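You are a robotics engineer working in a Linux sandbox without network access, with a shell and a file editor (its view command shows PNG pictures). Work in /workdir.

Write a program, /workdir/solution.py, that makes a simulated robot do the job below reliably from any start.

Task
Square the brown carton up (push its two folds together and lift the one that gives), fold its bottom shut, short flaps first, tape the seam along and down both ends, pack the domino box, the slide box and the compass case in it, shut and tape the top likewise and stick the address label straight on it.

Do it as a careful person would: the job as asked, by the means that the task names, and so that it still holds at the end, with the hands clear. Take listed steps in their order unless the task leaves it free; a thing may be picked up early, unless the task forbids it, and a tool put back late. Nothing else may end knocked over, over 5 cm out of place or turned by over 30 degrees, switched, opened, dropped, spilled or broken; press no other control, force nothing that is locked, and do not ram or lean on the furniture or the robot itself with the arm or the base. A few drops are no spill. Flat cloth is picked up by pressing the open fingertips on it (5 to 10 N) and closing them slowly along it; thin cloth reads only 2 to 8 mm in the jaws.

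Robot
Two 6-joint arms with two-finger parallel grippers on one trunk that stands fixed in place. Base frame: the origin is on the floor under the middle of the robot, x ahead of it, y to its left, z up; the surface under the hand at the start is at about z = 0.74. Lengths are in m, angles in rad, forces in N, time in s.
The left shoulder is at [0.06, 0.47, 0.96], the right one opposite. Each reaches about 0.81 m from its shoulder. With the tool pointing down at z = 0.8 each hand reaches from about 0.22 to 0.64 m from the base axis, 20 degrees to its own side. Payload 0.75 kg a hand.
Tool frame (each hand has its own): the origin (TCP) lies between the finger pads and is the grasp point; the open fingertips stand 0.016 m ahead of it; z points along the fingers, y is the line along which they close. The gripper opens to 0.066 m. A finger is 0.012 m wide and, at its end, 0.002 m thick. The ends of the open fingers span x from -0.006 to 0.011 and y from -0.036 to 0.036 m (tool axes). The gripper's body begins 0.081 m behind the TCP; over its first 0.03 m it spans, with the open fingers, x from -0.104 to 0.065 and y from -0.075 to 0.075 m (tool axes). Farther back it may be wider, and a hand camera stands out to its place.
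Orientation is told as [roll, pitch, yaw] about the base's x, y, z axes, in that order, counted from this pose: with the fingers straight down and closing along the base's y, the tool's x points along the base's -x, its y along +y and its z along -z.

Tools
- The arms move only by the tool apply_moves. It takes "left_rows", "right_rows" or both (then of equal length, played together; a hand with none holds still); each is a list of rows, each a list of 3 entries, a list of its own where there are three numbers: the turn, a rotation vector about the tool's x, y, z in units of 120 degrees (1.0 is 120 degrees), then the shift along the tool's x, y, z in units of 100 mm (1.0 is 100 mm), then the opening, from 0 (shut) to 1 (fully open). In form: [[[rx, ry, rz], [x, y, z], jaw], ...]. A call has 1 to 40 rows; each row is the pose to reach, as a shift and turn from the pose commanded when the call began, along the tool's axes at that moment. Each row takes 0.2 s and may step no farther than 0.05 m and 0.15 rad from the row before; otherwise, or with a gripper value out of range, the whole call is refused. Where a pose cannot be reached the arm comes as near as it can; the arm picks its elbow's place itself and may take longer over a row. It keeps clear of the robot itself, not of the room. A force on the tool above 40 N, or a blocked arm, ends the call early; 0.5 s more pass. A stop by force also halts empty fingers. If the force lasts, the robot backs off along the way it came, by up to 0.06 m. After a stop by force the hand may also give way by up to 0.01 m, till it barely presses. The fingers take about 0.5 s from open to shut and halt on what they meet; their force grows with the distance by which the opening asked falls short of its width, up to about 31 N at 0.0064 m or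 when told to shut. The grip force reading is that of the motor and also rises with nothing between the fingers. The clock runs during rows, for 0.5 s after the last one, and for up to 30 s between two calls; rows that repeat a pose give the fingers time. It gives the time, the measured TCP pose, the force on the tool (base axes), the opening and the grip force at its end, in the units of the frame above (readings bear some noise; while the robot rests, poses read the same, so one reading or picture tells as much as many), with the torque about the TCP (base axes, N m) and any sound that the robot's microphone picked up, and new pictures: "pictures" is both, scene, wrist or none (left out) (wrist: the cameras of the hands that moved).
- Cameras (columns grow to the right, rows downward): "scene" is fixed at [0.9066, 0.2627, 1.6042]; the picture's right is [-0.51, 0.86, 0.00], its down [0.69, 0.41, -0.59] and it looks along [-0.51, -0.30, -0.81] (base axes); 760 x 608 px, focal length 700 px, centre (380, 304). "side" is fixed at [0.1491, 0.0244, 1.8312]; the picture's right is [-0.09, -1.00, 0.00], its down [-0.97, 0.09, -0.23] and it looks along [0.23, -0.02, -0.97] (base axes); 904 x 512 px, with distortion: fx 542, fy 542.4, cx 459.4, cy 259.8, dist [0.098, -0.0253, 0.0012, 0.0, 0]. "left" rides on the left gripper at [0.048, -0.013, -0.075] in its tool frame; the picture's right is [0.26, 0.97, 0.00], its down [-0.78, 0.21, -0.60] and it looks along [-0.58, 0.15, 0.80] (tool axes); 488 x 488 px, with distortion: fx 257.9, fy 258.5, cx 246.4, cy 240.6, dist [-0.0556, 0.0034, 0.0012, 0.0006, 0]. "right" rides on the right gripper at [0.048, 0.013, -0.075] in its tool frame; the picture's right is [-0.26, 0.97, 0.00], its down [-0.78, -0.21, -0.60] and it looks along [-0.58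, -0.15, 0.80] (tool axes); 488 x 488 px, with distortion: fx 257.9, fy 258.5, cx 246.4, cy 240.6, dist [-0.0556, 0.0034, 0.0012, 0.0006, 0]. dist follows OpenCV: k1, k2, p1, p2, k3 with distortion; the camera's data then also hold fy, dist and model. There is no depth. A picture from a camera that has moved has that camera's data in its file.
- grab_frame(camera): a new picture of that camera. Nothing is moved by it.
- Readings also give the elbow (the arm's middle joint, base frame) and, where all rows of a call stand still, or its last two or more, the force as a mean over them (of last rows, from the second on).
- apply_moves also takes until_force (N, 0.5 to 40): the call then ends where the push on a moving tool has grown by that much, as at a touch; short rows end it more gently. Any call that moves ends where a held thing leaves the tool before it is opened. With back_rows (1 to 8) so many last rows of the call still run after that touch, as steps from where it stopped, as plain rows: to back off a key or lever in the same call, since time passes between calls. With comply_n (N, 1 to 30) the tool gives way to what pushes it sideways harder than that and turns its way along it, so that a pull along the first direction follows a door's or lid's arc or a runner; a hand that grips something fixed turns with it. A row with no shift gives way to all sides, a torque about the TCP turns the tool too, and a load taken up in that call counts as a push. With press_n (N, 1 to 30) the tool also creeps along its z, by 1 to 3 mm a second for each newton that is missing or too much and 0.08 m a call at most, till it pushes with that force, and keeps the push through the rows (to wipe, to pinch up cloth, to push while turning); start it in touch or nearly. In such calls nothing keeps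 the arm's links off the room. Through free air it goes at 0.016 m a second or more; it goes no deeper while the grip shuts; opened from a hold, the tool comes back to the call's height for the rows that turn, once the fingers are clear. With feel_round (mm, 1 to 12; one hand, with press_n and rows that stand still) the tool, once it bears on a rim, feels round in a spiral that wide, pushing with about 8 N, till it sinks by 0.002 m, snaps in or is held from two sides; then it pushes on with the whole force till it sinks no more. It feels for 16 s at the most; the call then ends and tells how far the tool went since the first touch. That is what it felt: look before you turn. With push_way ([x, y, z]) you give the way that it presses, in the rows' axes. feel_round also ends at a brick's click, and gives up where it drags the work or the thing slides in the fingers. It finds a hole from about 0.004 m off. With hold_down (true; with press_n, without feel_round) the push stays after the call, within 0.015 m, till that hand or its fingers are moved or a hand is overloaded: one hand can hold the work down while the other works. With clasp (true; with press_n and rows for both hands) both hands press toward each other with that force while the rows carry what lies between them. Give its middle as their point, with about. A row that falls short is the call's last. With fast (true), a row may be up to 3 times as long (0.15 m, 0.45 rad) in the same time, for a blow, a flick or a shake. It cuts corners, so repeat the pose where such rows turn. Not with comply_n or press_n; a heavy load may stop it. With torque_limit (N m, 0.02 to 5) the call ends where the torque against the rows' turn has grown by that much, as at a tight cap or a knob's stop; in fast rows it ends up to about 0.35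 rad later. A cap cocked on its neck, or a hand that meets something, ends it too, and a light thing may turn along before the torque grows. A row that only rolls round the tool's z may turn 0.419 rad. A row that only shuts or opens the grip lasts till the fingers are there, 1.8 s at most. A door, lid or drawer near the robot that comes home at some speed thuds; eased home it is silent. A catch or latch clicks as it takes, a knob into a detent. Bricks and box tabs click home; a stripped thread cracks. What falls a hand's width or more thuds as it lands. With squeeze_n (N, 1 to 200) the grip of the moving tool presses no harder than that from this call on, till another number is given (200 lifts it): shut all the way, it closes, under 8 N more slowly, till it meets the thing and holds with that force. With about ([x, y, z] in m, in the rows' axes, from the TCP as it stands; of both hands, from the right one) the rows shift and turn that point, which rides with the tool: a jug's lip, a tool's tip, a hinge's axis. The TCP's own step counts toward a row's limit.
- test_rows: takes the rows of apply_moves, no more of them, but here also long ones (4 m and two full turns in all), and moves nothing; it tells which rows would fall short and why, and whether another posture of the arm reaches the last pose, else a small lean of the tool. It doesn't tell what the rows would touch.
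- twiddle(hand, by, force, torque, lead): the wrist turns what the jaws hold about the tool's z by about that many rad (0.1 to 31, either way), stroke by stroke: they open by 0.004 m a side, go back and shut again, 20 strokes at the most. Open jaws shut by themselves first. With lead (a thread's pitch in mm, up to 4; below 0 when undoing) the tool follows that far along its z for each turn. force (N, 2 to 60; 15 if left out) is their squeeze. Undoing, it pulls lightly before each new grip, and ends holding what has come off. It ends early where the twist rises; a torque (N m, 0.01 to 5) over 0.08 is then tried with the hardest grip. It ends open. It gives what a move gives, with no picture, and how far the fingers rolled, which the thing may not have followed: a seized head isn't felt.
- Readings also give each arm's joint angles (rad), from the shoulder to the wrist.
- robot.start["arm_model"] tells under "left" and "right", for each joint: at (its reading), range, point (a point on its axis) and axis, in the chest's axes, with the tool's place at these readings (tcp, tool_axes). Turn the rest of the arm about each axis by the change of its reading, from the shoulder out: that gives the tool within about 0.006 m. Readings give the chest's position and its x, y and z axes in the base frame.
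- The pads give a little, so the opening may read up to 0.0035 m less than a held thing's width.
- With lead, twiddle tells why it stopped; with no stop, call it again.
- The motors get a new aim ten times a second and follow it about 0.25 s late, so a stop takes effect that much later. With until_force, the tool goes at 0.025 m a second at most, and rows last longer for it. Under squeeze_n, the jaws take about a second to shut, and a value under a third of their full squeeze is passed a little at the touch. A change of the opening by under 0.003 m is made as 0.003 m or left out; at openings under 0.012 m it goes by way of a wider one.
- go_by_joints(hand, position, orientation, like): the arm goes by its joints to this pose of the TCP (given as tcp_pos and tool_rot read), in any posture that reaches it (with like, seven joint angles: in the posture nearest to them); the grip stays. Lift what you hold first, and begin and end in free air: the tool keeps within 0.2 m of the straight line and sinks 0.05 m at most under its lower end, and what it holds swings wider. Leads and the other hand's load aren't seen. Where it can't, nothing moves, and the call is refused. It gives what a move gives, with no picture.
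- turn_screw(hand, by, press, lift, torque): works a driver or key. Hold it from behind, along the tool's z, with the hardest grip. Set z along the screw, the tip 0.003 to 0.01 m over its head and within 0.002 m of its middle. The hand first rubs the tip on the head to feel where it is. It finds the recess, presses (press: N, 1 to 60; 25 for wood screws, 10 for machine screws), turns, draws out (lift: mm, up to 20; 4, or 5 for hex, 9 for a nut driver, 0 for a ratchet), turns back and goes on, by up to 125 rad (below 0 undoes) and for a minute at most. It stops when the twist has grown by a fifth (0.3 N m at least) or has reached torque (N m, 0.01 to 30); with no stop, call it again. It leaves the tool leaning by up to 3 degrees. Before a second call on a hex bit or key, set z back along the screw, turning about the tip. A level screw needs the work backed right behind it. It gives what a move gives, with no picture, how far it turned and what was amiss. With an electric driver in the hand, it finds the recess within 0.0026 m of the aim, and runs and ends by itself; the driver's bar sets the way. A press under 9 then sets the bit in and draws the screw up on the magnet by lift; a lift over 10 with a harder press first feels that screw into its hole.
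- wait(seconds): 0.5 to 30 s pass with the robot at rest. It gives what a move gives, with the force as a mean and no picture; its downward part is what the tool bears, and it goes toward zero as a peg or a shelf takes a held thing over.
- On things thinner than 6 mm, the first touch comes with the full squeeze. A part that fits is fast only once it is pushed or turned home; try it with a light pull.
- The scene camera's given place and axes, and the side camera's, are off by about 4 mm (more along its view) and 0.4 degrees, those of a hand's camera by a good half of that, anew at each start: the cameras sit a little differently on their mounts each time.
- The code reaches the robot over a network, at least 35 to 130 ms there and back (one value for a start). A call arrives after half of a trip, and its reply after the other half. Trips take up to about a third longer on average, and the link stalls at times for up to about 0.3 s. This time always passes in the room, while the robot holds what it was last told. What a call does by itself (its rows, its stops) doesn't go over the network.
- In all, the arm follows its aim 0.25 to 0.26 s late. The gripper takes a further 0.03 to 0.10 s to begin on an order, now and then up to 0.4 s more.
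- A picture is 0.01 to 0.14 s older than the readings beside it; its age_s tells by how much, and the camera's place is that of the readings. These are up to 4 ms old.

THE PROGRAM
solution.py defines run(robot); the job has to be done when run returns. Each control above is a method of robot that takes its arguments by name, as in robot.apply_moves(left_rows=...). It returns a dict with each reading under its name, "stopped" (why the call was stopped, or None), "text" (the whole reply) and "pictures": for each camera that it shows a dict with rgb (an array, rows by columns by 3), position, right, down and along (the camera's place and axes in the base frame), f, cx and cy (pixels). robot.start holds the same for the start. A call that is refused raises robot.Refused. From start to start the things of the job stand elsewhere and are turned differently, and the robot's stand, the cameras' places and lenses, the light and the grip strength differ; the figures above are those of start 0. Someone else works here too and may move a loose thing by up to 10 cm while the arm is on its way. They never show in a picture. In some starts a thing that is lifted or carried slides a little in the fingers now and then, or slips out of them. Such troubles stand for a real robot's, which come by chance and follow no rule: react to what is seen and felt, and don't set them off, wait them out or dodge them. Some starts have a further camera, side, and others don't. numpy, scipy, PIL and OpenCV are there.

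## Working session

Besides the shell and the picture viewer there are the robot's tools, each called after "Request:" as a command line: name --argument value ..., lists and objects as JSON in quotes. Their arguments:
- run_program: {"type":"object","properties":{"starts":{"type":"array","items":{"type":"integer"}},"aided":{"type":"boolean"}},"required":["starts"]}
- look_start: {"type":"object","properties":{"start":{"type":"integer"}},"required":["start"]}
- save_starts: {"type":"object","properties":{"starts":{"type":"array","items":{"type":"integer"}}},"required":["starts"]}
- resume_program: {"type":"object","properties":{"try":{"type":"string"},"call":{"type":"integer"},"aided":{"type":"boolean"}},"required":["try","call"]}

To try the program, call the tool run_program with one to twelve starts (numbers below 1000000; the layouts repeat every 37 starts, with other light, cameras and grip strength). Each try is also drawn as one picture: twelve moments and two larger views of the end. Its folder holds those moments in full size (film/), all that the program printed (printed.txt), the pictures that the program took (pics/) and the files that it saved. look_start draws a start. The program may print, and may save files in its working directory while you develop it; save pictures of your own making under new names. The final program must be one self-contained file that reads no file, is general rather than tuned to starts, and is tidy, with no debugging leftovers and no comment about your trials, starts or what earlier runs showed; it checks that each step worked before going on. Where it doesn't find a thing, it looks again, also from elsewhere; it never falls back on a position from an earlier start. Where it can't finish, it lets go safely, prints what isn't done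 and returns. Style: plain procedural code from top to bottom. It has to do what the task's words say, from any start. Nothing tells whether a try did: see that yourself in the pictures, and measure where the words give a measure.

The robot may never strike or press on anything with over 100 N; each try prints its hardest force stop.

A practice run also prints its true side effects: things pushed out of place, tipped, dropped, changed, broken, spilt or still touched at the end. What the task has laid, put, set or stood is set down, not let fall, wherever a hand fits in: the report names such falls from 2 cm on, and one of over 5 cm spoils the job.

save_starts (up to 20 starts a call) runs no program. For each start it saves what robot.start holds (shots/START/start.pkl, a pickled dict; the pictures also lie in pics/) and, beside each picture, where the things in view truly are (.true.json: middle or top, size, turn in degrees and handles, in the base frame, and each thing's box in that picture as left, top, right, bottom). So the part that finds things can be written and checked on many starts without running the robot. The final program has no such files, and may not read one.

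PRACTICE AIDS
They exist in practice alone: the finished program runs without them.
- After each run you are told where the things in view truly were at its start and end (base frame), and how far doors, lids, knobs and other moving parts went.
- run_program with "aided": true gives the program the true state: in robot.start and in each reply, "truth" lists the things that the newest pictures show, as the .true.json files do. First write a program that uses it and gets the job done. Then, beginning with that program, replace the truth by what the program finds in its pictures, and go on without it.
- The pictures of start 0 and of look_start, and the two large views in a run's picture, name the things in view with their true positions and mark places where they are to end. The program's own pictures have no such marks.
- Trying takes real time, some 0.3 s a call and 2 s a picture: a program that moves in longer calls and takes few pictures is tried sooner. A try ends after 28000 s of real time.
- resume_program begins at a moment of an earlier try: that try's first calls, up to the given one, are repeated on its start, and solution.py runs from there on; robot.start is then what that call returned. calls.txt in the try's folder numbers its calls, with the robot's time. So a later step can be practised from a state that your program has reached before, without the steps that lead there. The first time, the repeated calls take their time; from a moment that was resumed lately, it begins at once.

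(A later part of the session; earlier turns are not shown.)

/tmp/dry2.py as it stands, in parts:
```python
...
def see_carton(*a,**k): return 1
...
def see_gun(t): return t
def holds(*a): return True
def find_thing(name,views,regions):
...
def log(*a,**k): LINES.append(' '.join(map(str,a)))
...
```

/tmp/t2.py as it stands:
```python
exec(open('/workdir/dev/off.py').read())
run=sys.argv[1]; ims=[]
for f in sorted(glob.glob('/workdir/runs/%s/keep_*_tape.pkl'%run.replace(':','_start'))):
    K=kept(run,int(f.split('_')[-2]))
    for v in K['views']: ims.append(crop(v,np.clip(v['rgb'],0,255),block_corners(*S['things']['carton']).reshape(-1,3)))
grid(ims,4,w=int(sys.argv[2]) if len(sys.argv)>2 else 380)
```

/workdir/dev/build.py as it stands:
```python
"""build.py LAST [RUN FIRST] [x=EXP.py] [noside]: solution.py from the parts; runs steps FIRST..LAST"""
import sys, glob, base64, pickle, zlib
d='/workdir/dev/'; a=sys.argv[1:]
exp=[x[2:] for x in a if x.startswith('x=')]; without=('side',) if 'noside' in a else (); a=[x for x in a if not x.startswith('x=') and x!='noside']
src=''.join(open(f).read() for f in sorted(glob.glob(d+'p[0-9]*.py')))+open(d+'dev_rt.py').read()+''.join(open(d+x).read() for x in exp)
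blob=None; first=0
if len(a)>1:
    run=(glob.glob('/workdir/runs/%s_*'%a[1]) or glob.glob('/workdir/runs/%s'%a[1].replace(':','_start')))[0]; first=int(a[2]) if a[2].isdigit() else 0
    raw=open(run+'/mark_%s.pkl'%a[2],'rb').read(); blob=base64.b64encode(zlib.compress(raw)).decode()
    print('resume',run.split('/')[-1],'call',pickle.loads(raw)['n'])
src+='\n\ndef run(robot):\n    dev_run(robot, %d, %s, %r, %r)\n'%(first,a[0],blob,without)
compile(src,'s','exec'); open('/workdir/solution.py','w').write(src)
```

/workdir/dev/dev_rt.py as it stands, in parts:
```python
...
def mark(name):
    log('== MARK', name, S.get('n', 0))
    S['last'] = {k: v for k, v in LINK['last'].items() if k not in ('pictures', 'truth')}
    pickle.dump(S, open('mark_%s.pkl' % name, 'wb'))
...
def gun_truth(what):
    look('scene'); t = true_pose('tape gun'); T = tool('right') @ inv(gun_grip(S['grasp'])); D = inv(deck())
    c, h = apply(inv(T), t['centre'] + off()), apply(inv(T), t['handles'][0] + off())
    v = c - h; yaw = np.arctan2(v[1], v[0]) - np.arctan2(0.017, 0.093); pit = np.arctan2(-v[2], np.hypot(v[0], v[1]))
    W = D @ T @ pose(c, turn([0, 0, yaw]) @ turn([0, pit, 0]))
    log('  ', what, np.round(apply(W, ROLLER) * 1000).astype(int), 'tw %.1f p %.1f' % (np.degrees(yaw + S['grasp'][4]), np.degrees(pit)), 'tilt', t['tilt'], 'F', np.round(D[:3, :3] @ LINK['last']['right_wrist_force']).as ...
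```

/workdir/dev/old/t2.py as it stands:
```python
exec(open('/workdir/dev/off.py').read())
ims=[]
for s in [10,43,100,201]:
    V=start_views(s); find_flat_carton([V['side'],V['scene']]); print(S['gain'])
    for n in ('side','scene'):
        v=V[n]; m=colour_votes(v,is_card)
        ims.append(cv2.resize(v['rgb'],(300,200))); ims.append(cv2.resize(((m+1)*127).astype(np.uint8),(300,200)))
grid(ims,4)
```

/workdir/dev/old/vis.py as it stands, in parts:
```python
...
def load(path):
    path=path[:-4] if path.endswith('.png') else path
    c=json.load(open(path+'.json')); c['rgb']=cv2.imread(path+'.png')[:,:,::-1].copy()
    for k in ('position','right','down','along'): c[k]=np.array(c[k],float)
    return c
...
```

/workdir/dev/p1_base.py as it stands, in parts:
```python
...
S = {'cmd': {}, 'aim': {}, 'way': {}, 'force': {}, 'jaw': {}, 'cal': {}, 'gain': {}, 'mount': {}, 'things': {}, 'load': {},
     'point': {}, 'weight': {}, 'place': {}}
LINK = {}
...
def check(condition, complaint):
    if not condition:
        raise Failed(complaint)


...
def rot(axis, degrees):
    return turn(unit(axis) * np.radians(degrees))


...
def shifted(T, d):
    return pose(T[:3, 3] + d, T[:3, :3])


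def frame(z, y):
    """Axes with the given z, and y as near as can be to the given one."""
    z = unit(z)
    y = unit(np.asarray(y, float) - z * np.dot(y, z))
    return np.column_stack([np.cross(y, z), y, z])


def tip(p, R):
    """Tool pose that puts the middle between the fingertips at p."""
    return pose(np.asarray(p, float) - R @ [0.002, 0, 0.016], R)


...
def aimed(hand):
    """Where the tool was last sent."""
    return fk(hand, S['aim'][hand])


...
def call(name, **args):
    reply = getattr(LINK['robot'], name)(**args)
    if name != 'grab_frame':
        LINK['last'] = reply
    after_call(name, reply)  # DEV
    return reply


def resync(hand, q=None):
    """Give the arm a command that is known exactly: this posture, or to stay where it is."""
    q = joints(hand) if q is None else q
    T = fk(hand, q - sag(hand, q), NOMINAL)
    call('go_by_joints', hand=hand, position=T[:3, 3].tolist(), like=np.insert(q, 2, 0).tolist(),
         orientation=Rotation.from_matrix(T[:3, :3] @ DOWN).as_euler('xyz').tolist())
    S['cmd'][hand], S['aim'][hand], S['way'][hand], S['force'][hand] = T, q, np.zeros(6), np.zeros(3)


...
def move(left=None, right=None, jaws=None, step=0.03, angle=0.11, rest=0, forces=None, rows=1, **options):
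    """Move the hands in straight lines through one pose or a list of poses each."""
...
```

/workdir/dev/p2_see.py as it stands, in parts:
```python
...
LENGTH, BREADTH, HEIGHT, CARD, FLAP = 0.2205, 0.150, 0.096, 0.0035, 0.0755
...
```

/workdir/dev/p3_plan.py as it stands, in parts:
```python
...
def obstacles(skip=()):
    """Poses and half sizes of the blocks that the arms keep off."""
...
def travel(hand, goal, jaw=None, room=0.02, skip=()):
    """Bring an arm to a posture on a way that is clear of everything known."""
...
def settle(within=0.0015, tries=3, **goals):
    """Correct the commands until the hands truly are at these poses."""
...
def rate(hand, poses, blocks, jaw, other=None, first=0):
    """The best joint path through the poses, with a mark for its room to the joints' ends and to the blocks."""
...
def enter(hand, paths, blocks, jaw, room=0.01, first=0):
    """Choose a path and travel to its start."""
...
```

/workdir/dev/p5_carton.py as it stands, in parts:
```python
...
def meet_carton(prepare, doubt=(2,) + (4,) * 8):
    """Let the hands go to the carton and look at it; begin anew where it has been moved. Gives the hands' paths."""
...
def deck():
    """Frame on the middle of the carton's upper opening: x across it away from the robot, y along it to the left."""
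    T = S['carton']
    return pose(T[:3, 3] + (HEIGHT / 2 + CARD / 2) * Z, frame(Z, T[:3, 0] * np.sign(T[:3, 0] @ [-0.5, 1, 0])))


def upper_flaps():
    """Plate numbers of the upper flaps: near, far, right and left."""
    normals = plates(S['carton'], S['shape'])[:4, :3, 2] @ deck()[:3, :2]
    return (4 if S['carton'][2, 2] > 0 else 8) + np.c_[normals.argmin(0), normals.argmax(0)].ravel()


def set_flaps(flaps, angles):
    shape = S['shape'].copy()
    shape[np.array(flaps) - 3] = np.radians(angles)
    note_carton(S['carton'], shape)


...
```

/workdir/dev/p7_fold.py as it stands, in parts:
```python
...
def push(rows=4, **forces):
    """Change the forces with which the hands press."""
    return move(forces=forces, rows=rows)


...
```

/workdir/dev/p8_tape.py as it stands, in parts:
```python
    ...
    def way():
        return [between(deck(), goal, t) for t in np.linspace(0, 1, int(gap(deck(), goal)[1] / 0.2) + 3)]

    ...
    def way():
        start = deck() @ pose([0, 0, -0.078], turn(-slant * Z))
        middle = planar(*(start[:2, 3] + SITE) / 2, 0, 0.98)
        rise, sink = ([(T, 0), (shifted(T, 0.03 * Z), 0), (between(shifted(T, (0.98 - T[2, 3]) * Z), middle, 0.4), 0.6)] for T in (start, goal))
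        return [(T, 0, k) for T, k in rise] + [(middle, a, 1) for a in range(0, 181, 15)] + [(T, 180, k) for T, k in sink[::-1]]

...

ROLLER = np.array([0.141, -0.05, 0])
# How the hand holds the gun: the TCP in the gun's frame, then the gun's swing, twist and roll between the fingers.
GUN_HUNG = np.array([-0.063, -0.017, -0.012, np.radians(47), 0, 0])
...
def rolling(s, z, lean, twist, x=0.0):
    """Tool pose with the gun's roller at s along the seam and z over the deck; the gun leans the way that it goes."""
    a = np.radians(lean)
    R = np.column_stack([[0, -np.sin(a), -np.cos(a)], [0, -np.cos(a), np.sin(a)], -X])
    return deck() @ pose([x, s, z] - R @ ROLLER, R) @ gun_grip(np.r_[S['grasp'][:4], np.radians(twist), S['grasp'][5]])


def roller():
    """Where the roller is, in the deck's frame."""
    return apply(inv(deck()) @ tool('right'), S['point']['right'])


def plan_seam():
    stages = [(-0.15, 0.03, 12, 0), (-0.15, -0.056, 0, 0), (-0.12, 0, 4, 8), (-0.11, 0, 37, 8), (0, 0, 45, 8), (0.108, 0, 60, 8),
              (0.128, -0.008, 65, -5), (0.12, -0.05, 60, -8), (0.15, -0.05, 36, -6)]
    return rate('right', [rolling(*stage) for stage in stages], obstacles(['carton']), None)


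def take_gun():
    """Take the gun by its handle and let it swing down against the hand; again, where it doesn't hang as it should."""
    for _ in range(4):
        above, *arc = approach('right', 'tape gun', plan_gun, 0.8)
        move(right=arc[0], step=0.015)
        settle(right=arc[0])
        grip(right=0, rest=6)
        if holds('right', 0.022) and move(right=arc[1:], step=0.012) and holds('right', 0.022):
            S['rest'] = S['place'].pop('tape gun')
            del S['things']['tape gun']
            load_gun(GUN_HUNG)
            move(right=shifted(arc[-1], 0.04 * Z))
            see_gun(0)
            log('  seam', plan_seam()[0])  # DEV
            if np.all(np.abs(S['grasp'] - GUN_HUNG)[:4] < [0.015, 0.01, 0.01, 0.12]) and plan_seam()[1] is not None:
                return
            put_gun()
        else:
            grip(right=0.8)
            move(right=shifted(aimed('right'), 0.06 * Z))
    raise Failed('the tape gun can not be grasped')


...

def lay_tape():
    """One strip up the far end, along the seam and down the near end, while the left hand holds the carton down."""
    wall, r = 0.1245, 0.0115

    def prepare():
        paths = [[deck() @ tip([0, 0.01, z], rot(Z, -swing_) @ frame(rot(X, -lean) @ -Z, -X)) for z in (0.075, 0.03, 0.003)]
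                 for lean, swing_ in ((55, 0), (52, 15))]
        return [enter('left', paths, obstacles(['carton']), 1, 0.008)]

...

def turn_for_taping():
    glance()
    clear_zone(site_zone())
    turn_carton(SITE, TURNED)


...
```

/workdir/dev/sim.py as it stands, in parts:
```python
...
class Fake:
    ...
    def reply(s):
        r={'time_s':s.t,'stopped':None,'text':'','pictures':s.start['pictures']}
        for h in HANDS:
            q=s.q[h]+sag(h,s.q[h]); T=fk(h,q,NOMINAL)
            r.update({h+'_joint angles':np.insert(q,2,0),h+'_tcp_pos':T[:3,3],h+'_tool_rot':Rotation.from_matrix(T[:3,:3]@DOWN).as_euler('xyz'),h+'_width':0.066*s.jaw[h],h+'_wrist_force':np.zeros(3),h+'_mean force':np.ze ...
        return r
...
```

```bash
cd /workdir/dev; python3 - <<'E'
s=open('p1_base.py').read()
s=s.replace("""        LINK['last'] = reply
    after_call""","""        LINK['last'] = reply
        LINK['sounds'] = LINK.get('sounds', '') + ''.join(line for line in reply['text'].splitlines() if line.startswith('heard'))
    after_call""")
s=s.replace('''def resync(hand, q=None):''','''def listen():
    """What the microphone has picked up since it was last asked."""
    return LINK.pop('sounds', '')


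def resync(hand, q=None):''')
open('p1_base.py','w').write(s)
s=open('p8_tape.py').read()
a=s.index('def plan_seam'); b=s.index('def take_gun')
s=s[:a]+'''def plan_seam():
    stages = [(-0.15, 0.03, 12, 0), (-0.14, -0.042, 0, 0), (-0.105, -0.004, 0, 8), (-0.105, 0.018, 20, 5), (0, 0.005, 20, 5),
              (0.13, 0, 20, 5), (0.132, 0, 64, 0), (0.11, -0.05, 62, -7), (0.15, -0.05, 34, -6)]
    return rate('right', [rolling(*stage) for stage in stages], obstacles(['carton']), None)


'''+s[b:]
a=s.index('def lay_tape'); b=s.index('def turn_for_taping')
s=s[:a]+'''def roll(s, z, lean, twist, along=0.0, down=0.0, **options):
    """Move the roller to a place on its track, pressing along the seam and down with these forces."""
    options = {'step': 0.005, 'angle': 0.05, **options}
    check(move(right=rolling(s, z, lean, twist), forces={'right': along * deck()[:3, 1] - down * Z}, **options), 'the tape gun is stopped')
    gun_truth('%4.0f %4.0f %2.0f %4.1f F%.1f' % (1000 * s, 1000 * z, lean, twist, along + down))  # DEV


def hold_flaps():
    """Press both long flaps shut with the left hand's fingers, one on each side of the seam."""
    def prepare():
        paths = [[deck() @ tip([0, 0.01, z], rot(Z, -swing_) @ frame(rot(X, -lean) @ -Z, -X)) for z in (0.075, 0.03, 0.003)]
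                 for lean, swing_ in ((55, 0), (52, 15))]
        return [enter('left', paths, obstacles(['carton']), 1, 0.008)]

    (path,) = meet_carton(prepare)
    move(left=path[1:], step=0.008)
    push(left=-20 * Z)
    set_flaps(upper_flaps()[:2], [90, 90])
    see_carton((1,) + (1,) * 8)


def hold_beside():
    """Shift the left hand from the seam to the far flap, out of the gun's way."""
    move(left=shifted(aimed('left'), 0.025 * Z + 0.03 * deck()[:3, 1]), forces={'left': np.zeros(3)}, rows=4)
    path = enter('left', [[deck() @ tip([0.058, 0.03, z], frame(rot(Y, 52) @ -Z, Y)) for z in (0.028, 0.003)]], obstacles(['carton']), 0, 0.008)
    move(left=path[1], step=0.008)
    push(left=-20 * Z)


def lay_tape():
    """Lay one strip up the far end, along the seam and down the near end. Tells whether it was heard to run on unbroken.

    Pressing on an end twists the gun in the fingers by about a degree for each newton."""
    hold_flaps()
    q = plan_seam()[1]
    check(q is not None, 'the tape gun does not reach the seam')
    travel('right', q[0], None, 0.012)
    mark('wall')  # DEV
    roll(-0.138, -0.044, 0, 0, step=0.012)
    settle(0.002, right=rolling(-0.138, -0.044, 0, 0))
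    listen()
    for k, force in enumerate(np.arange(4.0, 9.5)):
        roll(-END, 0.002 * k - 0.044, 0, force, force, rows=3)
        if 'rip' in listen():
            break
    force += 1
    roll(-END, -0.03, 0, force, force)
    roll(-END, -0.004, 0, force, force)
    sounds = [listen()]
    roll(-END, -0.004, 0, force - 3, 1.5, rows=5)
    twist = np.degrees(S['grasp'][4] + (roller()[1] + END) / 0.204)
    roll(-END - 0.003, 0.008, 6, twist)
    roll(-0.12, 0.018, 14, twist)
    roll(-0.106, 0.018, 20, twist)
    roll(-0.105, RADIUS, 20, twist, down=8, rows=5)
    roll(-0.06, RADIUS, 20, twist, down=8)
    hold_beside()
    roll(0.1, RADIUS, 20, twist, down=8, step=0.006)
    roll(0.122, RADIUS, 20, twist, down=7, step=0.004)
    sounds.append(listen())
    roll(0.133, 0.004, 20, twist, rows=3)
    roll(0.133, 0.002, 64, 0, step=0.007)
    twist = see_gun(0)
    mark('near')  # DEV
    roll(0.131, -0.004, 64, twist)
    settle(0.002, 2, right=rolling(0.131, -0.004, 64, twist))
    roll(END, -0.008, 63, (twist - force) / 2, -force / 2, rows=4)
    roll(END, -0.012, 62, -force, -force, rows=4)
    roll(END, -0.05, 60, -force, -force)
    sounds.append(listen())
    for lean in (46, 38, 33, 29):
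        roll(END + 0.0002 * (60 - lean), -0.05, lean, -force, 1.5 - force, angle=0.04)
        cut = 'snap' in listen()
        if cut:
            break
    roll(0.15, -0.05, 36, 1 - force)
    roll(0.14, 0.05, 45, 1 - force, step=0.008)
    move(left=shifted(aimed('left'), 0.05 * Z + 0.03 * deck()[:3, 0]), right=rolling(0.05, 0.09, 45, 1 - force), forces={'left': np.zeros(3)}, rows=4)
    see_gun(2 - force)
    log('  SOUNDS', sounds, cut)  # DEV
    return cut and all('rip' in sound and 'snap' not in sound for sound in sounds)


'''+s[b:]
s=s.replace("""ROLLER = np.array([0.141, -0.05, 0])
""","""ROLLER, RADIUS = np.array([0.141, -0.05, 0]), 0.0125
END = LENGTH / 2 + CARD + RADIUS - 0.001
""")
open('p8_tape.py','w').write(s)
s=open('/tmp/dry2.py').read()
s=s.replace("def holds(*a)","def gun_truth(*a): pass\ndef mark(*a): pass\ndef listen(): return 'rip snap' if sys._getframe(1).f_locals.get('lean') else 'rip'\ndef holds(*a)")
open('/tmp/dry2.py','w').write(s)
E
grep -n "^LENGTH\|^CARD\|CARD =" p*.py; grep -n "roll\b" p*.py | grep -v "^p8_tape.py.*    roll(" | cut -c1-110 | head -30
```

```text
p2_see.py:292:LENGTH, BREADTH, HEIGHT, CARD, FLAP = 0.2205, 0.150, 0.096, 0.0035, 0.0755
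p7_fold.py:27:def hold_wall(wall, roll, along, depth=0.084, skew=0):
p7_fold.py:29:    return wall @ tip([along, HEIGHT / 2 + FLAP - depth, 0], rot(Z, skew * np.sign(along)) @ fra
p7_fold.py:41:    paths = [[hold_wall(before, roll, along, depth, skew) for depth, skew in ((-0.015, -15), (0.
p7_fold.py:42:             + [hold_wall(T @ after, roll, along) for T in way + [goal]]
p7_fold.py:43:             + [hold_wall(goal @ after, roll, along, depth, skew) for depth, skew in ((0.04, -8)
p7_fold.py:44:             for roll in (1, -1) for along in np.array([0.04, 0.06, 0.075]) * -np.sign(before[1,
p7_fold.py:60:            holds_ = [tip([SIGN[hand] * x, 0, 0], rot(Z, swing_) @ frame(rot(Y, SIGN[hand] * lea
p7_fold.py:61:                      for x, lean, swing_ in ((0.12, 0, 0), (0.12, 12, 0), (0.15, 12, 0), (0.155
p7_fold.py:171:def on_short(hand, roll, angle, lean, radius=0.048, x=0.0):
p7_fold.py:173:    a, R = np.radians(angle), frame(rot(X, -lean) @ -Z, roll * X)
p7_fold.py:179:def on_long(hand, roll, lean, angle):
p7_fold.py:181:    a, R = np.radians(angle), rot(Z, np.interp(angle, [0, 50], [-15, 0])) @ frame(rot(X, -lean)
p7_fold.py:190:    return [[own_side(hand) @ pose([(BREADTH + CARD) / 2, 0, -CARD / 2], rot(Y, -a)) @ tip([0, 
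p7_fold.py:191:             for a, r in stages] for lean in leans for roll in (1, -1)]
p7_fold.py:205:        paths = [[hold_wall(wall, roll, 0.05, depth) for depth in (-0.015, 0.04, 0.084)] for ro
p7_fold.py:221:    paths = [[on_short('right', roll, *stage) for stage in stages + [(a, 44, 0.045) for a in (9
p7_fold.py:237:    paths = [[on_long(hand, roll, lean, a) for a in np.linspace(angle - 26, 90, 9)] for lean in
p7_fold.py:259:        shorts = [[on_short('left', roll, a, 48, 0.05, 0.02) for a in (-28, 0, 20, 45, 70, 90, 
p8_tape.py:8:def round_edge(point, out, up, lean, roll, back=0.0):
p8_tape.py:11:    return tip(point + (back - 0.033 + 0.006 * abs(np.cos(a))) * out, frame(-out * np.sin(a) - u
p8_tape.py:25:            for lean, roll in [(lean, roll) for lean in (20, 30, 40) for roll in (1, -1)]:
p8_tape.py:26:                H, off_ = round_edge(point, out, Z, lean, roll), shifted(round_edge(point, out, 
p8_tape.py:50:    """Clasp the carton by two opposite edges and roll it about its diagonal onto its bottom."""
p8_tape.py:60:    def clasp(hand, roll, T, rolled, share, back=0.0):
p8_tape.py:63:        return T @ round_edge(-SIGN[hand] * np.linalg.norm(CORNER) * Y, out, rot(Y, rolled) @ Z,
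p8_tape.py:66:        return [enter(hand, [[clasp(hand, roll, *way()[0], 0.04)] + [clasp(hand, roll, *stage) f
p8_tape.py:67:                             + [clasp(hand, roll, *way()[-1], 0.04)] for roll in (1, -1)], obsta
p8_tape.py:88:# How the hand holds the gun: the TCP in the gun's frame, then the gun's swing, twist and roll b
p8_tape.py:183:def roll(s, z, lean, twist, along=0.0, down=0.0, **options):
p9_job.py:40:def pinching(F, x, z, pitch, roll):
```

```bash
cd /workdir/dev; sed -i -E 's/^def roll\(/def roll_to(/; s/^( +)roll\(/\1roll_to(/' p8_tape.py; grep -c roll_to p8_tape.py; python3 build.py 14; python3 /tmp/dry2.py n 9 2; python3 build.py 14 068:2 7
```

```text
22
9 ok t=870 cpu 12 r-square_up:-0.24 l-turn_over:-0.02
2 ok t=931 cpu 13 l-turn_over:-0.02
resume 068_start2 call 369
```

Request:
resume_program --try "068_start2" --call 369 --aided true

```text
start 2: the program ran to its end; ended at 1280 s after 521 calls; force stops 1, the hardest at 56 N; side effects: none; picture: runs/074_start2/film.png
truly, at the start (base frame, m): brown carton middle [0.353, 0.15, 0.742], turned -88.0 degrees; domino box middle [0.363, 0.446, 0.758], turned 27.0 degrees; brown carton inside top [0.311, 0.148, 0.818], turned -88.0 degrees; slide box middle [0.329, 0.318, 0.758], turned -177.0 degrees; compass case middle [0.358, -0.398, 0.755], turned -28.0 degrees; address label middle [0.476, 0.358, 0.815], turned -90.0 degrees; brown carton back bottom flap middle [0.274, -0.004, 0.751], turned to 0.0 degrees (shut 90.0, open 0.0); brown carton back wall middle [0.36, 0.0, 0.751], turned to 178.0 degrees (shut 90.0, open 0.0); label feeder middle [0.511, 0.357, 0.777], turned -90.0 degrees; brown carton back top flap middle [0.446, 0.004, 0.751], turned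 to 0.0 degrees (shut 90.0, open 0.0); brown carton front bottom flap middle [0.267, 0.146, 0.742], turned to 0.0 degrees (shut 90.0, open 0.0); brown carton left bottom flap middle [0.269, 0.181, 0.748], turned to 0.0 degrees (shut 90.0, open 0.0); brown carton left wall middle [0.352, 0.185, 0.748], turned to 2.0 degrees (shut 90.0, open 0.0); brown carton left top flap middle [0.434, 0.189, 0.748], turned to 0.0 degrees (shut 90.0, open 0.0); brown carton front top flap middle [0.44, 0.154, 0.742], turned to 0.0 degrees (shut 90.0, open 0.0); blue tape gun middle [0.404, -0.254, 0.769], turned 10.0 degrees
truly, at the end (base frame, m): brown carton middle [0.389, 0.057, 0.79], turned -24.0 degrees; address label middle [0.487, 0.357, 0.815], turned -93.0 degrees; label feeder middle [0.511, 0.357, 0.777], turned -90.0 degrees; blue tape gun middle [0.407, -0.257, 0.769], turned 9.0 degrees
truly, parts that move: brown carton back bottom flap turns from 90 (shut) to 0 (open) degrees: 0 at the start, 0 to 90.3 on the way, 90 at the end; brown carton back wall turns from 90 (shut) to 0 (open) degrees: 178 at the start, 91.4 to 178 on the way, 91.4 at the end; brown carton back top flap turns from 90 (shut) to 0 (open) degrees: 0 at the start, -0.5 to 90.3 on the way, 90.2 at the end; brown carton front bottom flap turns from 90 (shut) to 0 (open) degrees: 0 at the start, 0 to 90.3 on the way, 90 at the end; brown carton left bottom flap turns from 90 (shut) to 0 (open) degrees: 0 at the start, 0 to 90 on the way, 89.7 at the end; brown carton left wall turns from 90 (shut) to 0 (open) degrees: 2 at the start, 2 to 88.6 on the way, 88.6 at the end; brown carton left top flap turns from 90 (shut) to 0 (open) degrees: 0 at the start, 0 to 111.4 on the way, 90 at the end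; brown carton front top flap turns from 90 (shut) to 0 (open) degrees: 0 at the start, 0 to 90.3 on the way, 90.3 at the end
```

```bash
cd /workdir/dev; cat ../runs/074_start2/log.txt | sed 's/  */ /g' | cut -c1-130 | awk '/STEP 7 /{p=0} NR==1{p=1} /MARK 12/{p=1} p' | grep -v "File\|\^\^\|~~\|THING\|FIT\|enter"; grep STOP ../runs/074_start2/log.txt | cut -c1-200; python3 /tmp/t2.py 074:2 400
```

```text
 GUN [-67 -17 -12] [47.8 -0.7 -1.2] at [-254 -306 -91] true [-254 -306 -92] lean 38 F [ 1 1 -7] w21.8 53/89 81/131 121/154 
 seam 0.4336269335018961
== MARK wall 392
 -138 -44 0 0.0 F0.0 [ 22 -136 -44] tw -1.3 p 6.1 tilt 95 F [ 0 0 -3] w21.8 
 -125 -44 0 4.0 F4.0 [ 21 -126 -49] tw 4.6 p 6.1 tilt 95 F [ 7 -9 -3] w23.3 
 -125 -42 0 5.0 F5.0 [ 20 -127 -46] tw 6.1 p 5.8 tilt 94 F [-6 -2 -7] w23.5 
 -125 -40 0 6.0 F6.0 [ 16 -128 -44] tw 7.5 p 4.7 tilt 93 F [-6 -2 -7] w24.2 rip
 -125 -30 0 7.0 F7.0 [ 13 -127 -34] tw 9.4 p 3.9 tilt 90 F [-6 -2 -7] w25.9 rip
 -125 -4 0 7.0 F7.0 [ 10 -128 -10] tw 10.5 p 2.9 tilt 89 F [-8 -2 -8] w26.6 rip
 -125 -4 0 4.0 F1.5 [ 7 -126 -14] tw 4.9 p 2.3 tilt 90 F [10 -7 0] w23.3 
 -128 8 6 5.4 F0.0 [ 5 -129 -3] tw 4.3 p 2.2 tilt 89 F [ 9 -5 0] w22.6 
 -120 18 14 5.4 F0.0 [ 6 -118 10] tw 3.0 p 2.0 tilt 88 F [ 8 -3 0] w22.3 
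 -106 18 20 5.4 F0.0 [ 8 -101 13] tw 2.5 p 2.0 tilt 88 F [ 8 -2 0] w22.3 
 -105 12 20 5.4 F8.0 [ 11 -102 13] tw 2.7 p 1.6 tilt 88 F [ 3 0 14] w22.3 rip
 -60 12 20 5.4 F8.0 [ 10 -71 13] tw 4.3 p 3.6 tilt 89 F [ 4 -2 7] w22.3 rip
 100 12 20 5.4 F8.0 [14 79 13] tw 6.0 p 4.2 tilt 90 F [-4 -2 6] w22.6 rip,rip, rip, rip, rip
 122 12 20 5.4 F7.0 [ 16 103 13] tw 5.4 p 4.6 tilt 90 F [-4 -2 5] w22.8 rip
 133 4 20 5.4 F0.0 [ 5 162 2] tw -2.3 p 2.1 tilt 91 F [ 2 1 -3] w21.8 
 133 2 64 0.0 F0.0 [ 2 134 -13] tw -2.1 p 2.6 tilt 87 F [-4 -3 -4] w21.8 
 GUN [-76 -17 -18] [49.8 -0.2 0.9] at [ -2 130 -11] true [ 0 134 -13] lean 62 F [-4 -3 -4] w21.8 89/140 36/84 34/140 
 GUN [-78 -19 -12] [47. -1.1 0.7] at [ -6 130 -12] true [ 0 133 -13] lean 61 F [-4 -3 -4] w21.8 63/132 31/82 62/152 
 GUN [-78 -19 -13] [47.2 -0.9 0.9] at [ -6 130 -12] true [ 0 133 -13] lean 61 F [-4 -3 -4] w21.8 64/133 27/82 61/151 
== MARK near 432
 131 -4 64 -0.2 F0.0 [ -1 134 -9] tw -0.5 p 0.2 tilt 87 F [-5 -5 -5] w21.8 
 125 -8 63 -3.6 F-3.5 [-17 127 -15] tw -5.3 p -3.9 tilt 89 F [ 8 9 -4] w22.8 rip
 125 -12 62 -7.0 F-7.0 [-32 130 -17] tw -8.8 p -8.0 tilt 93 F [ 2 6 -3] w24.2 
 125 -50 60 -7.0 F-7.0 [-56 135 -55] tw -10.9 p -13.5 tilt 95 F [ 3 8 -3] w25.2 
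 128 -50 46 -7.0 F-5.5 [-57 137 -53] tw -11.8 p -14.2 tilt 91 F [ 7 8 -5] w25.7 snap
 150 -50 36 -6.0 F0.0 [-26 150 -51] tw -4.7 p -6.4 tilt 88 F [ 1 2 -7] w22.3 
 140 50 45 -6.0 F0.0 [-27 142 49] tw -5.0 p -6.4 tilt 90 F [-6 -5 -8] w22.3 
 GUN [-76 -14 -18] [42.1 -4.7 -0.7] at [-28 48 92] true [-21 51 88] lean 47 F [ 7 3 -2] w22.3 60/154 22/125 29/119 
 GUN [-76 -15 -15] [39.5 -5. -0.4] at [-35 51 93] true [-21 51 88] lean 47 F [ 7 3 -2] w22.3 55/154 29/129 30/126 
 GUN [-76 -15 -16] [39.8 -4.8 -0.3] at [-35 50 93] true [-21 51 88] lean 47 F [ 7 3 -2] w22.3 52/157 31/130 27/126 
 SOUNDS ['heard: ripheard: rip', 'heard: ripheard: ripheard: ripheard: rip, rip, rip, ripheard: rip', 'heard: rip'] True
#457 t=662 | r [ 0.295 -0.373 0.756] e[ 0 -16 3] r[-0.7 1.1 -1.5] F[0 1 0] w33.6 STOP stopped in row 1 (right hand): the force on 
== MARK 12 713
 GUN [-65 -16 -12] [46.8 -0.4 -1. ] at [-268 -317 -15] true [-267 -317 -15] lean 40 F [ 0 0 -7] w21.8 50/86 79/132 113/152 
 seam 0.4232428992956212
== MARK wall 737
 -138 -44 0 0.0 F0.0 [ 2 -137 -43] tw -1.0 p 1.1 tilt 91 F [-4 2 -5] w21.8 
 -125 -44 0 4.0 F4.0 [ 3 -127 -47] tw 5.4 p 1.3 tilt 90 F [ 3 -6 -4] w23.0 
 -125 -42 0 5.0 F5.0 [ 4 -127 -45] tw 6.9 p 1.7 tilt 90 F [-3 -3 -5] w23.5 rip
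 -125 -30 0 6.0 F6.0 [ 3 -127 -34] tw 8.5 p 1.2 tilt 88 F [-3 -4 -5] w24.5 rip
 -125 -4 0 6.0 F6.0 [ -1 -128 -12] tw 9.6 p 0.5 tilt 87 F [ 2 -6 -8] w25.0 
 -125 -4 0 3.0 F1.5 [ 1 -127 -11] tw 5.1 p 0.8 tilt 89 F [ 6 -4 -4] w22.8 
 -128 8 6 5.2 F0.0 [ 10 -124 3] tw 2.7 p 3.7 tilt 91 F [ 7 -4 -3] w22.1 
 -120 18 14 5.2 F0.0 [ 9 -113 10] tw 2.6 p 2.8 tilt 91 F [ 7 -4 -2] w22.1 
 -106 18 20 5.2 F0.0 [ 10 -93 12] tw 0.4 p 2.9 tilt 90 F [ 7 -1 -2] w21.8 
 -105 12 20 5.2 F8.0 [ 9 -93 12] tw 0.2 p 1.6 tilt 90 F [ 1 -1 11] w21.8 rip
 -60 12 20 5.2 F8.0 [ 4 -60 12] tw 0.7 p 2.0 tilt 90 F [ 4 -2 5] w21.8 rip
 100 12 20 5.2 F8.0 [ 0 80 13] tw 6.0 p 0.9 tilt 88 F [-4 -2 6] w22.6 rip, rip, rip, rip
 122 12 20 5.2 F7.0 [ 2 104 13] tw 5.2 p 1.0 tilt 88 F [-2 -2 5] w22.6 rip
 133 4 20 5.2 F0.0 [ 4 159 -1] tw -2.0 p 1.3 tilt 91 F [ 0 0 -3] w21.8 
 133 2 64 0.0 F0.0 [ -3 133 -9] tw -1.7 p 1.7 tilt 88 F [-5 -5 -3] w21.6 
 GUN [-72 -16 -18] [47.8 0.8 1.1] at [ -7 130 -7] true [ -5 133 -9] lean 63 F [-5 -5 -3] w21.6 84/133 38/65 50/134 
== MARK near 775
 131 -4 64 0.8 F0.0 [ -1 134 -8] tw 0.3 p 0.4 tilt 89 F [-6 -4 -4] w21.6 
 125 -8 63 -2.6 F-3.0 [ -4 127 -10] tw -4.5 p 0.3 tilt 89 F [ 3 4 -5] w22.8 
 125 -12 62 -6.0 F-6.0 [-25 129 -16] tw -7.4 p -5.9 tilt 94 F [ 1 6 -3] w23.8 rip
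 125 -50 60 -6.0 F-6.0 [-43 132 -50] tw -8.8 p -10.4 tilt 95 F [ 0 5 -2] w24.5 
 128 -50 46 -6.0 F-4.5 [-45 132 -51] tw -9.0 p -10.9 tilt 91 F [ 5 6 -6] w24.7 snap
 150 -50 36 -5.0 F0.0 [-21 152 -53] tw -5.0 p -5.5 tilt 90 F [ 6 4 -5] w22.6 
 140 50 45 -5.0 F0.0 [-19 145 48] tw -5.4 p -4.7 tilt 91 F [-5 -3 -6] w22.6 
 GUN [-71 -15 -17] [43.2 -5.2 -0.2] at [-16 50 89] true [-16 53 87] lean 46 F [ 6 3 -3] w22.6 53/133 90/150 15/122 
 GUN [-71 -15 -17] [43.1 -5.4 -0.4] at [-15 50 89] true [-16 53 87] lean 46 F [ 6 3 -3] w22.6 59/131 96/152 22/125 
 GUN [-72 -15 -18] [41.7 -6. -0.2] at [-22 53 87] true [-16 53 87] lean 45 F [ 6 3 -3] w22.6 63/147 88/151 13/127 
 SOUNDS ['heard: rip', 'heard: ripheard: ripheard: rip, rip, rip, ripheard: rip', 'heard: rip'] True
STEP 12 taping its top done t=1166 real 239 
== MARK 13 818
#832 t=1191 | l [0.398 0.359 0.818] e[ 65 2 -34] r[0.7 1.1 0.1] F[2 0 2] w0.0 STOP stopped in row 7 (left hand): the held thing le
 T address label [0.487, 0.357, 0.815] yaw -93.0 tilt 0 [0.815, 0.815]
 T label feeder [0.511, 0.357, 0.777] yaw -90.0 tilt 0 [0.74, 0.815]
 C [0.389, 0.057, 0.79] yaw -24.0 tilt 90 corner 89 89 bottom ?,?,?,? top 90,90,90,90
STEP 13 labelling done t=1250 real 93 
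== MARK 14 874
STEP 14 putting the tape gun back done t=1280 real 29 
== MARK 15 890
#457 t=662 | r [ 0.295 -0.373 0.756] e[ 0 -16 3] r[-0.7 1.1 -1.5] F[0 1 0] w33.6 STOP stopped in row 1 (right hand): the force on the tool passed its limit at 56 N (the readings are from after the
#832 t=1191 | l [0.398 0.359 0.818] e[ 65 2 -34] r[0.7 1.1 0.1] F[2 0 2] w0.0 STOP stopped in row 7 (left hand): the held thing left the tool; the commanded pose is now the measured one
```

View /workdir/tmp/a.png

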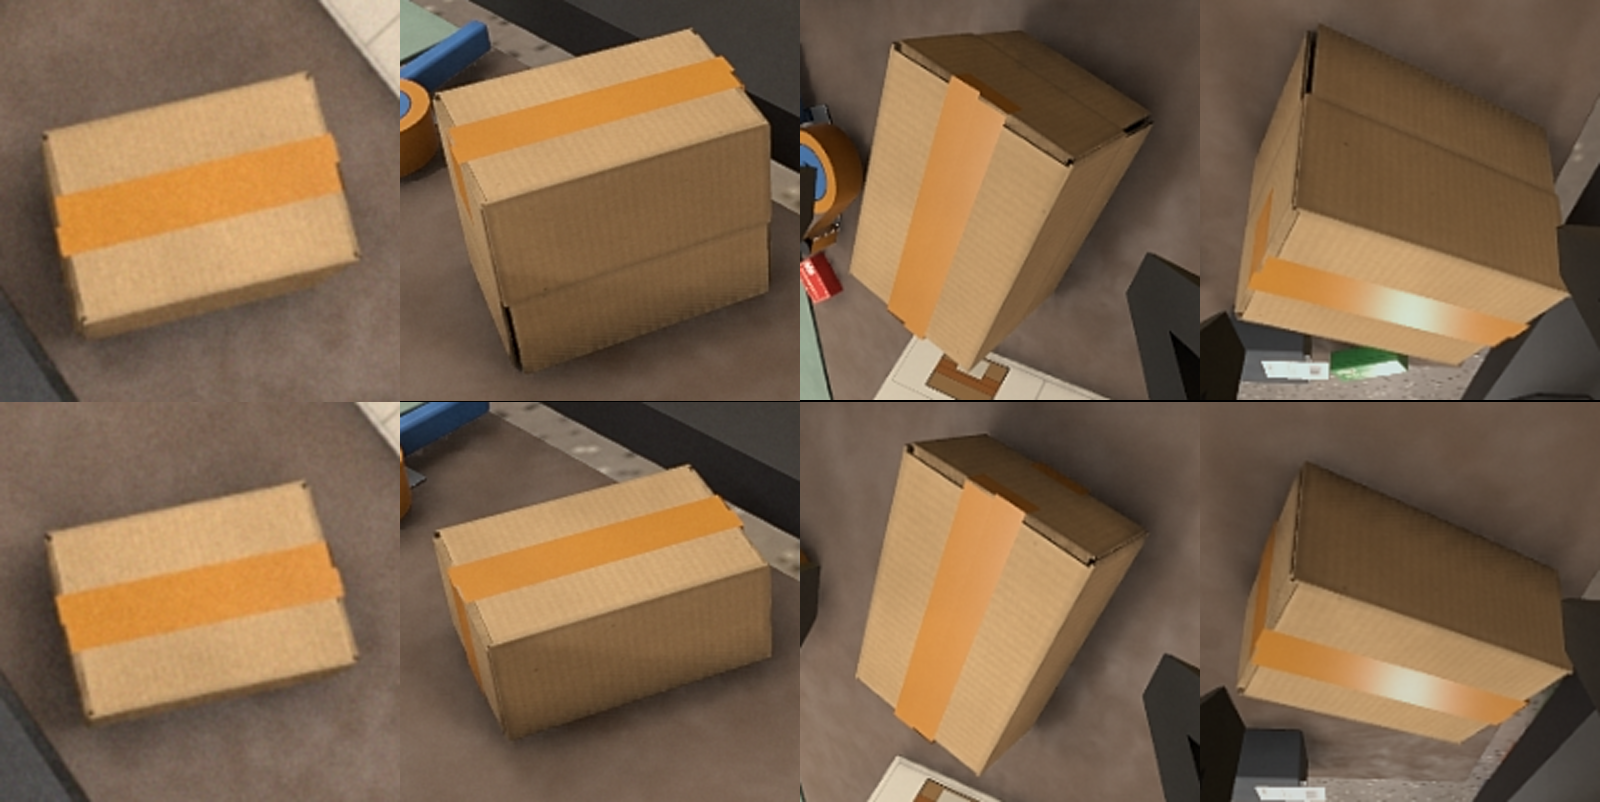

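```bash
cd /workdir/dev; sed -n '/MARK 13/,$p' ../runs/074_start2/log.txt | sed 's/  */ /g' | cut -c1-150 | head -14; grep -n "def approach" -A26 p4_start.py; grep -n "LABEL\b\|'label'" p2t_things.py p6_room.py p4_start.py| cut -c1-220; grep -n "def .*label" -A22 h1.py | cut -c1-250 | head -70; ls ../runs/074_start2/pics | grep png | tail -42 | tr '\n' ' '
```

```text
== MARK 13 818
 THING label [0.478 0.359] -90 err [-1.9 0.7] 0.1 spread [0.3 0.2] 37/43 62/89 65/98
 THING label [0.467 0.359] -90 err [-12.5 0.9] -0.3 spread [0.9 0.1] 85/94
#832 t=1191 | l [0.398 0.359 0.818] e[ 65 2 -34] r[0.7 1.1 0.1] F[2 0 2] w0.0 STOP stopped in row 7 (left hand): the held thing left the tool; the com
 enter left stick_label 0.46 0
 FIT [ 0.361 -0.013 0.79 ] yaw -23 88,89,89,88,88,89,89,90,87 0.35 48/136 82/193 12/47 9/35 err [1 1 1] dev [1 1 1]
 FIT [ 0.361 -0.013 0.79 ] yaw -23 88,89,89,88,88,89,89,90,87 0.35 48/136 82/193 12/47 9/35 err [1 1 1] dev [1 1 1]
 enter right stick_label 0.46 1
 FIT [ 0.364 -0.015 0.788] yaw -24 88,89,89,88,88,88,89,90,87 0.42 53/189 90/193 90/168 72/151 err [ 0 -1 0] dev [1 0 1]
 FIT [ 0.364 -0.015 0.788] yaw -24 88,89,89,88,88,88,89,90,87 0.42 53/189 90/193 90/168 72/151 err [ 0 -1 0] dev [1 0 1]
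 T address label [0.487, 0.357, 0.815] yaw -93.0 tilt 0 [0.815, 0.815]
 T label feeder [0.511, 0.357, 0.777] yaw -90.0 tilt 0 [0.74, 0.815]
 C [0.389, 0.057, 0.79] yaw -24.0 tilt 90 corner 89 89 bottom ?,?,?,? top 90,90,90,90
STEP 13 labelling done t=1250 real 93 
130:def approach(hand, name, plan, jaw):
131-    """Go to the start of a planned path to a thing and look at it; plan anew where it has been moved."""
132-    for _ in range(4):
133-        before = S['place'][name]
134-        mark, q, path = plan(before)
135-        check(mark > 0, 'the %s hand has no room to take the %s' % (hand, name))
136-        travel(hand, q[0], jaw, 0.012)
137-        views = look(*fixed_cameras(), hand)
138-        now = find_thing(name, views, [(before[:2, 3], 0.13)])
139-        distance, angle = gap(before, now)
140-        if distance < 0.012 and angle < 0.12:
141-            close = sharpen(name, views[-1:], now)
142-            note_thing(name, now if close is None else close)
143-            return [S['place'][name] @ inv(before) @ T for T in path]
144-    raise Failed('the %s does not stay in place' % name)
p2t_things.py:46:LABEL = np.array([0.031, 0.0475, 0.0001])
p2t_things.py:56:KINDS['label'] = (0.075, [(cuboid(0, LABEL), is_white), (cuboid([0, 0.037, -0.0375], [0.06, 0.055, 0.0365]), is_slate)],
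p2t_things.py:57:                  [(pose([0, 0.035, -0.0375]), np.array([0.06, 0.059, 0.0375])), (np.eye(4), LABEL)])
p2t_things.py:116:    place, spread, counts = refine(views, lambda x: planar(*x, T[2, 3])[None], silhouette(parts[:1] if name == 'label' else parts),
p6_room.py:174:        cost = sum({'label': 9, 'tape gun': 2}.get(name, 1) for name, room in rooms.items() if room < 0)
p6_room.py:175:        cost += 300 * max(0, 0.008 - rooms['label']) + 5 * abs(y - 0.04) + 5 * abs(x - 0.458) + 0.02 * abs(yaw + 90)
832_scene.png 834_scene.png 836_scene.png 838_side.png 839_scene.png 840_right.png 847_side.png 848_scene.png 849_right.png 852_side.png 853_scene.png 854_left.png 855_right.png 858_side.png 859_scene.png 860_left.png 861_right.png 862_side.png 863_scene.png 864_left.png 865_right.png 868_side.png 869_scene.png 870_left.png 882_side.png 883_scene.png 884_left.png 886_side.png 887_scene.png 888_left.png 889_right.png 917_side.png 918_scene.png 919_left.png 920_right.png 921_side.png 923_side.png 924_scene.png 925_right.png 933_side.png 934_scene.png 935_right.png 
```

```bash
cd /workdir/dev; python3 - <<'E'
import cv2,numpy as np,json
r='/workdir/runs/074_start2/pics/'
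ims=[]
for n in ('868_side','869_scene','870_left','882_side','883_scene','884_left'):
    im=cv2.imread(r+n+'.png'); c=json.load(open(r+n+'.json'))
    if 'left' not in n:
        d=np.array([0.45,0.357,0.81])-c['position']; z=d@c['along']; u,v=c['cx']+c['f']*(d@c['right'])/z,c['cy']+c['f']*(d@c['down'])/z; h=int(c['f']*0.12/z)
        im=cv2.getRectSubPix(im,(2*h,2*h),(u,v))
    ims.append(cv2.resize(im,(400,400),interpolation=cv2.INTER_CUBIC))
cv2.imwrite('/workdir/tmp/a.png',np.vstack([np.hstack(ims[:3]),np.hstack(ims[3:])]))
E
grep -l "label" old/*.py | tr '\n' ' '; sed -n 40,121p p2t_things.py
```

```text
old/p1_base.py old/x1.py old/x34.py old/x35.py old/x36.py 

BOXES = {'domino box': (np.array([0.0625, 0.026, 0.018]), tinted(85, 165, 0.35)),
         'slide box': (np.array([0.05, 0.0275, 0.018]), tinted(41, 70, 0.45)),
         'compass case': (np.array([0.035, 0.028, 0.015]), tinted(335, 374, 0.3))}
is_blue, is_tape = tinted(195, 240, 0.3), tinted(18, 44, 0.58)
LABEL = np.array([0.031, 0.0475, 0.0001])

# Each thing: the height of its origin over the table, its coloured solids, and the blocks to keep off.
# The gun's x runs from its handle to its roller, the label's y into its feeder.
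KINDS = {name: (half[2], [(cuboid(0, half), colour)], [(np.eye(4), half)]) for name, (half, colour) in BOXES.items()}
KINDS['tape gun'] = (0.029, [(drum(0.036, 0.0085, 0.054, -0.024, 0.024), is_tape), (drum(0.036, 0.0085, 0.036, 0, 0.025), is_blue),
                             (cuboid([-0.093, -0.017, 0], [0.06, 0.011, 0.016], 0.006), is_blue)],
                     [(pose([0.036, 0.0085, 0], rot(Z, a)), np.array([0.054, 0.0224, 0.029])) for a in (0, 45, 90, 135)]
                     + [(pose([-0.085, -0.017, -0.006]), np.array([0.07, 0.012, 0.023])),
                        (pose([0.115, -0.035, 0]), np.array([0.04, 0.028, 0.029]))])
KINDS['label'] = (0.075, [(cuboid(0, LABEL), is_white), (cuboid([0, 0.037, -0.0375], [0.06, 0.055, 0.0365]), is_slate)],
                  [(pose([0, 0.035, -0.0375]), np.array([0.06, 0.059, 0.0375])), (np.eye(4), LABEL)])


def enters(eye, points, hull):
    """Whether the rays to the points go through a convex solid on their way."""
    start, slope = hull.equations[:, :3] @ eye + hull.equations[:, 3], (points - eye) @ hull.equations[:, :3].T
    share = -start / np.where(np.abs(slope) < 1e-12, 1e-12, slope)
    return np.where(slope < 0, share, 0).max(1) < np.where(slope >= 0, share, 0.985).min(1).clip(max=0.985)


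def silhouette(parts):
    """The outline function of a body that is made of convex solids."""
    hulls = [ConvexHull(corners) for corners, _ in parts]

    def outline(poses, v, window):
        eye, found = apply(inv(poses[0]), v['T'][:3, 3]), []
        for k, hull in enumerate(hulls):
            facing = hull.equations[:, :3] @ eye + hull.equations[:, 3] > 0
            for face, side in zip(*np.nonzero(facing[:, None] & ~facing[hull.neighbors])):
                a, b = hull.points[np.delete(hull.simplices[face], side)]
                count = int(np.linalg.norm(b - a) / max(0.002, 3 * np.linalg.norm(a - eye) / v['f'][0]) + 0.6)
                out = unit(np.cross(b - a, a - eye))
                out *= np.sign(out @ (a - hull.points.mean(0)))
                found += [np.r_[k, a + (i + 0.5) / count * (b - a), out, unit(b - a)] for i in range(count)]
        kind, local, outward, along = np.split(np.reshape(found, (-1, 10)), [1, 4, 7], 1)
        points = apply(poses[0], local)
        keep = inside(v, project(v, points), 2) & ((points - v['T'][:3, 3]) @ v['T'][:3, 2] > 0.01) & ~behind_arms(v, points)
        for k, hull in enumerate(hulls):
            keep &= (kind[:, 0] == k) | ~enters(eye, local, hull)
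        if 'carton' in S['things']:
            keep &= hits(v['T'][:3, 3], points, *S['things']['carton']).min(1) > 1

        def colour(rgb):
            return np.choose(kind[keep].astype(int), [test(rgb) for _, test in parts])

        return np.zeros(keep.sum(), int), local[keep], outward[keep], along[keep], colour

    return outline


def note_thing(name, T):
    S['place'][name] = T
    S['things'][name] = ([T @ P for P, _ in KINDS[name][2]], [half for _, half in KINDS[name][2]])


def fit_thing(name, views, centre, reach):
    """Look for a thing within reach of a place on the table; gives its pose, or None."""
    height, parts, _ = KINDS[name]
    layers = [(v, colour_votes(v, colour), [corners + height * Z for corners, own in parts if own is colour])
              for v in views for colour in dict.fromkeys(colour for _, colour in parts)]
    yaws = np.radians(np.arange(0, 180 if name in BOXES else 360, 12))
    x, y, yaw, _ = search(layers, centre, reach, yaws, 0.006)
    x, y, yaw, _ = search(layers, np.array([x, y]), 0.015, yaw + np.radians(np.arange(-12, 13, 3)), 0.003)
    return sharpen(name, views, planar(x, y, yaw, TABLE + height))


def sharpen(name, views, T):
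    """Fit a thing on the table to its edges; gives its pose, or None if they aren't there."""
    parts = KINDS[name][1]
    place, spread, counts = refine(views, lambda x: planar(*x, T[2, 3])[None], silhouette(parts[:1] if name == 'label' else parts),
                                   [*T[:2, 3], yaw_of(T)], [0.01, 0.01, 0.15], [10, 5, 4, 3])
    report_thing(name, views, place, spread, counts)  # DEV
    found, shown = counts.T
    if spread[:2].max() < 0.002 and np.any((found > 20) & (found > 0.45 * shown)):
        return planar(*place, T[2, 3])
```

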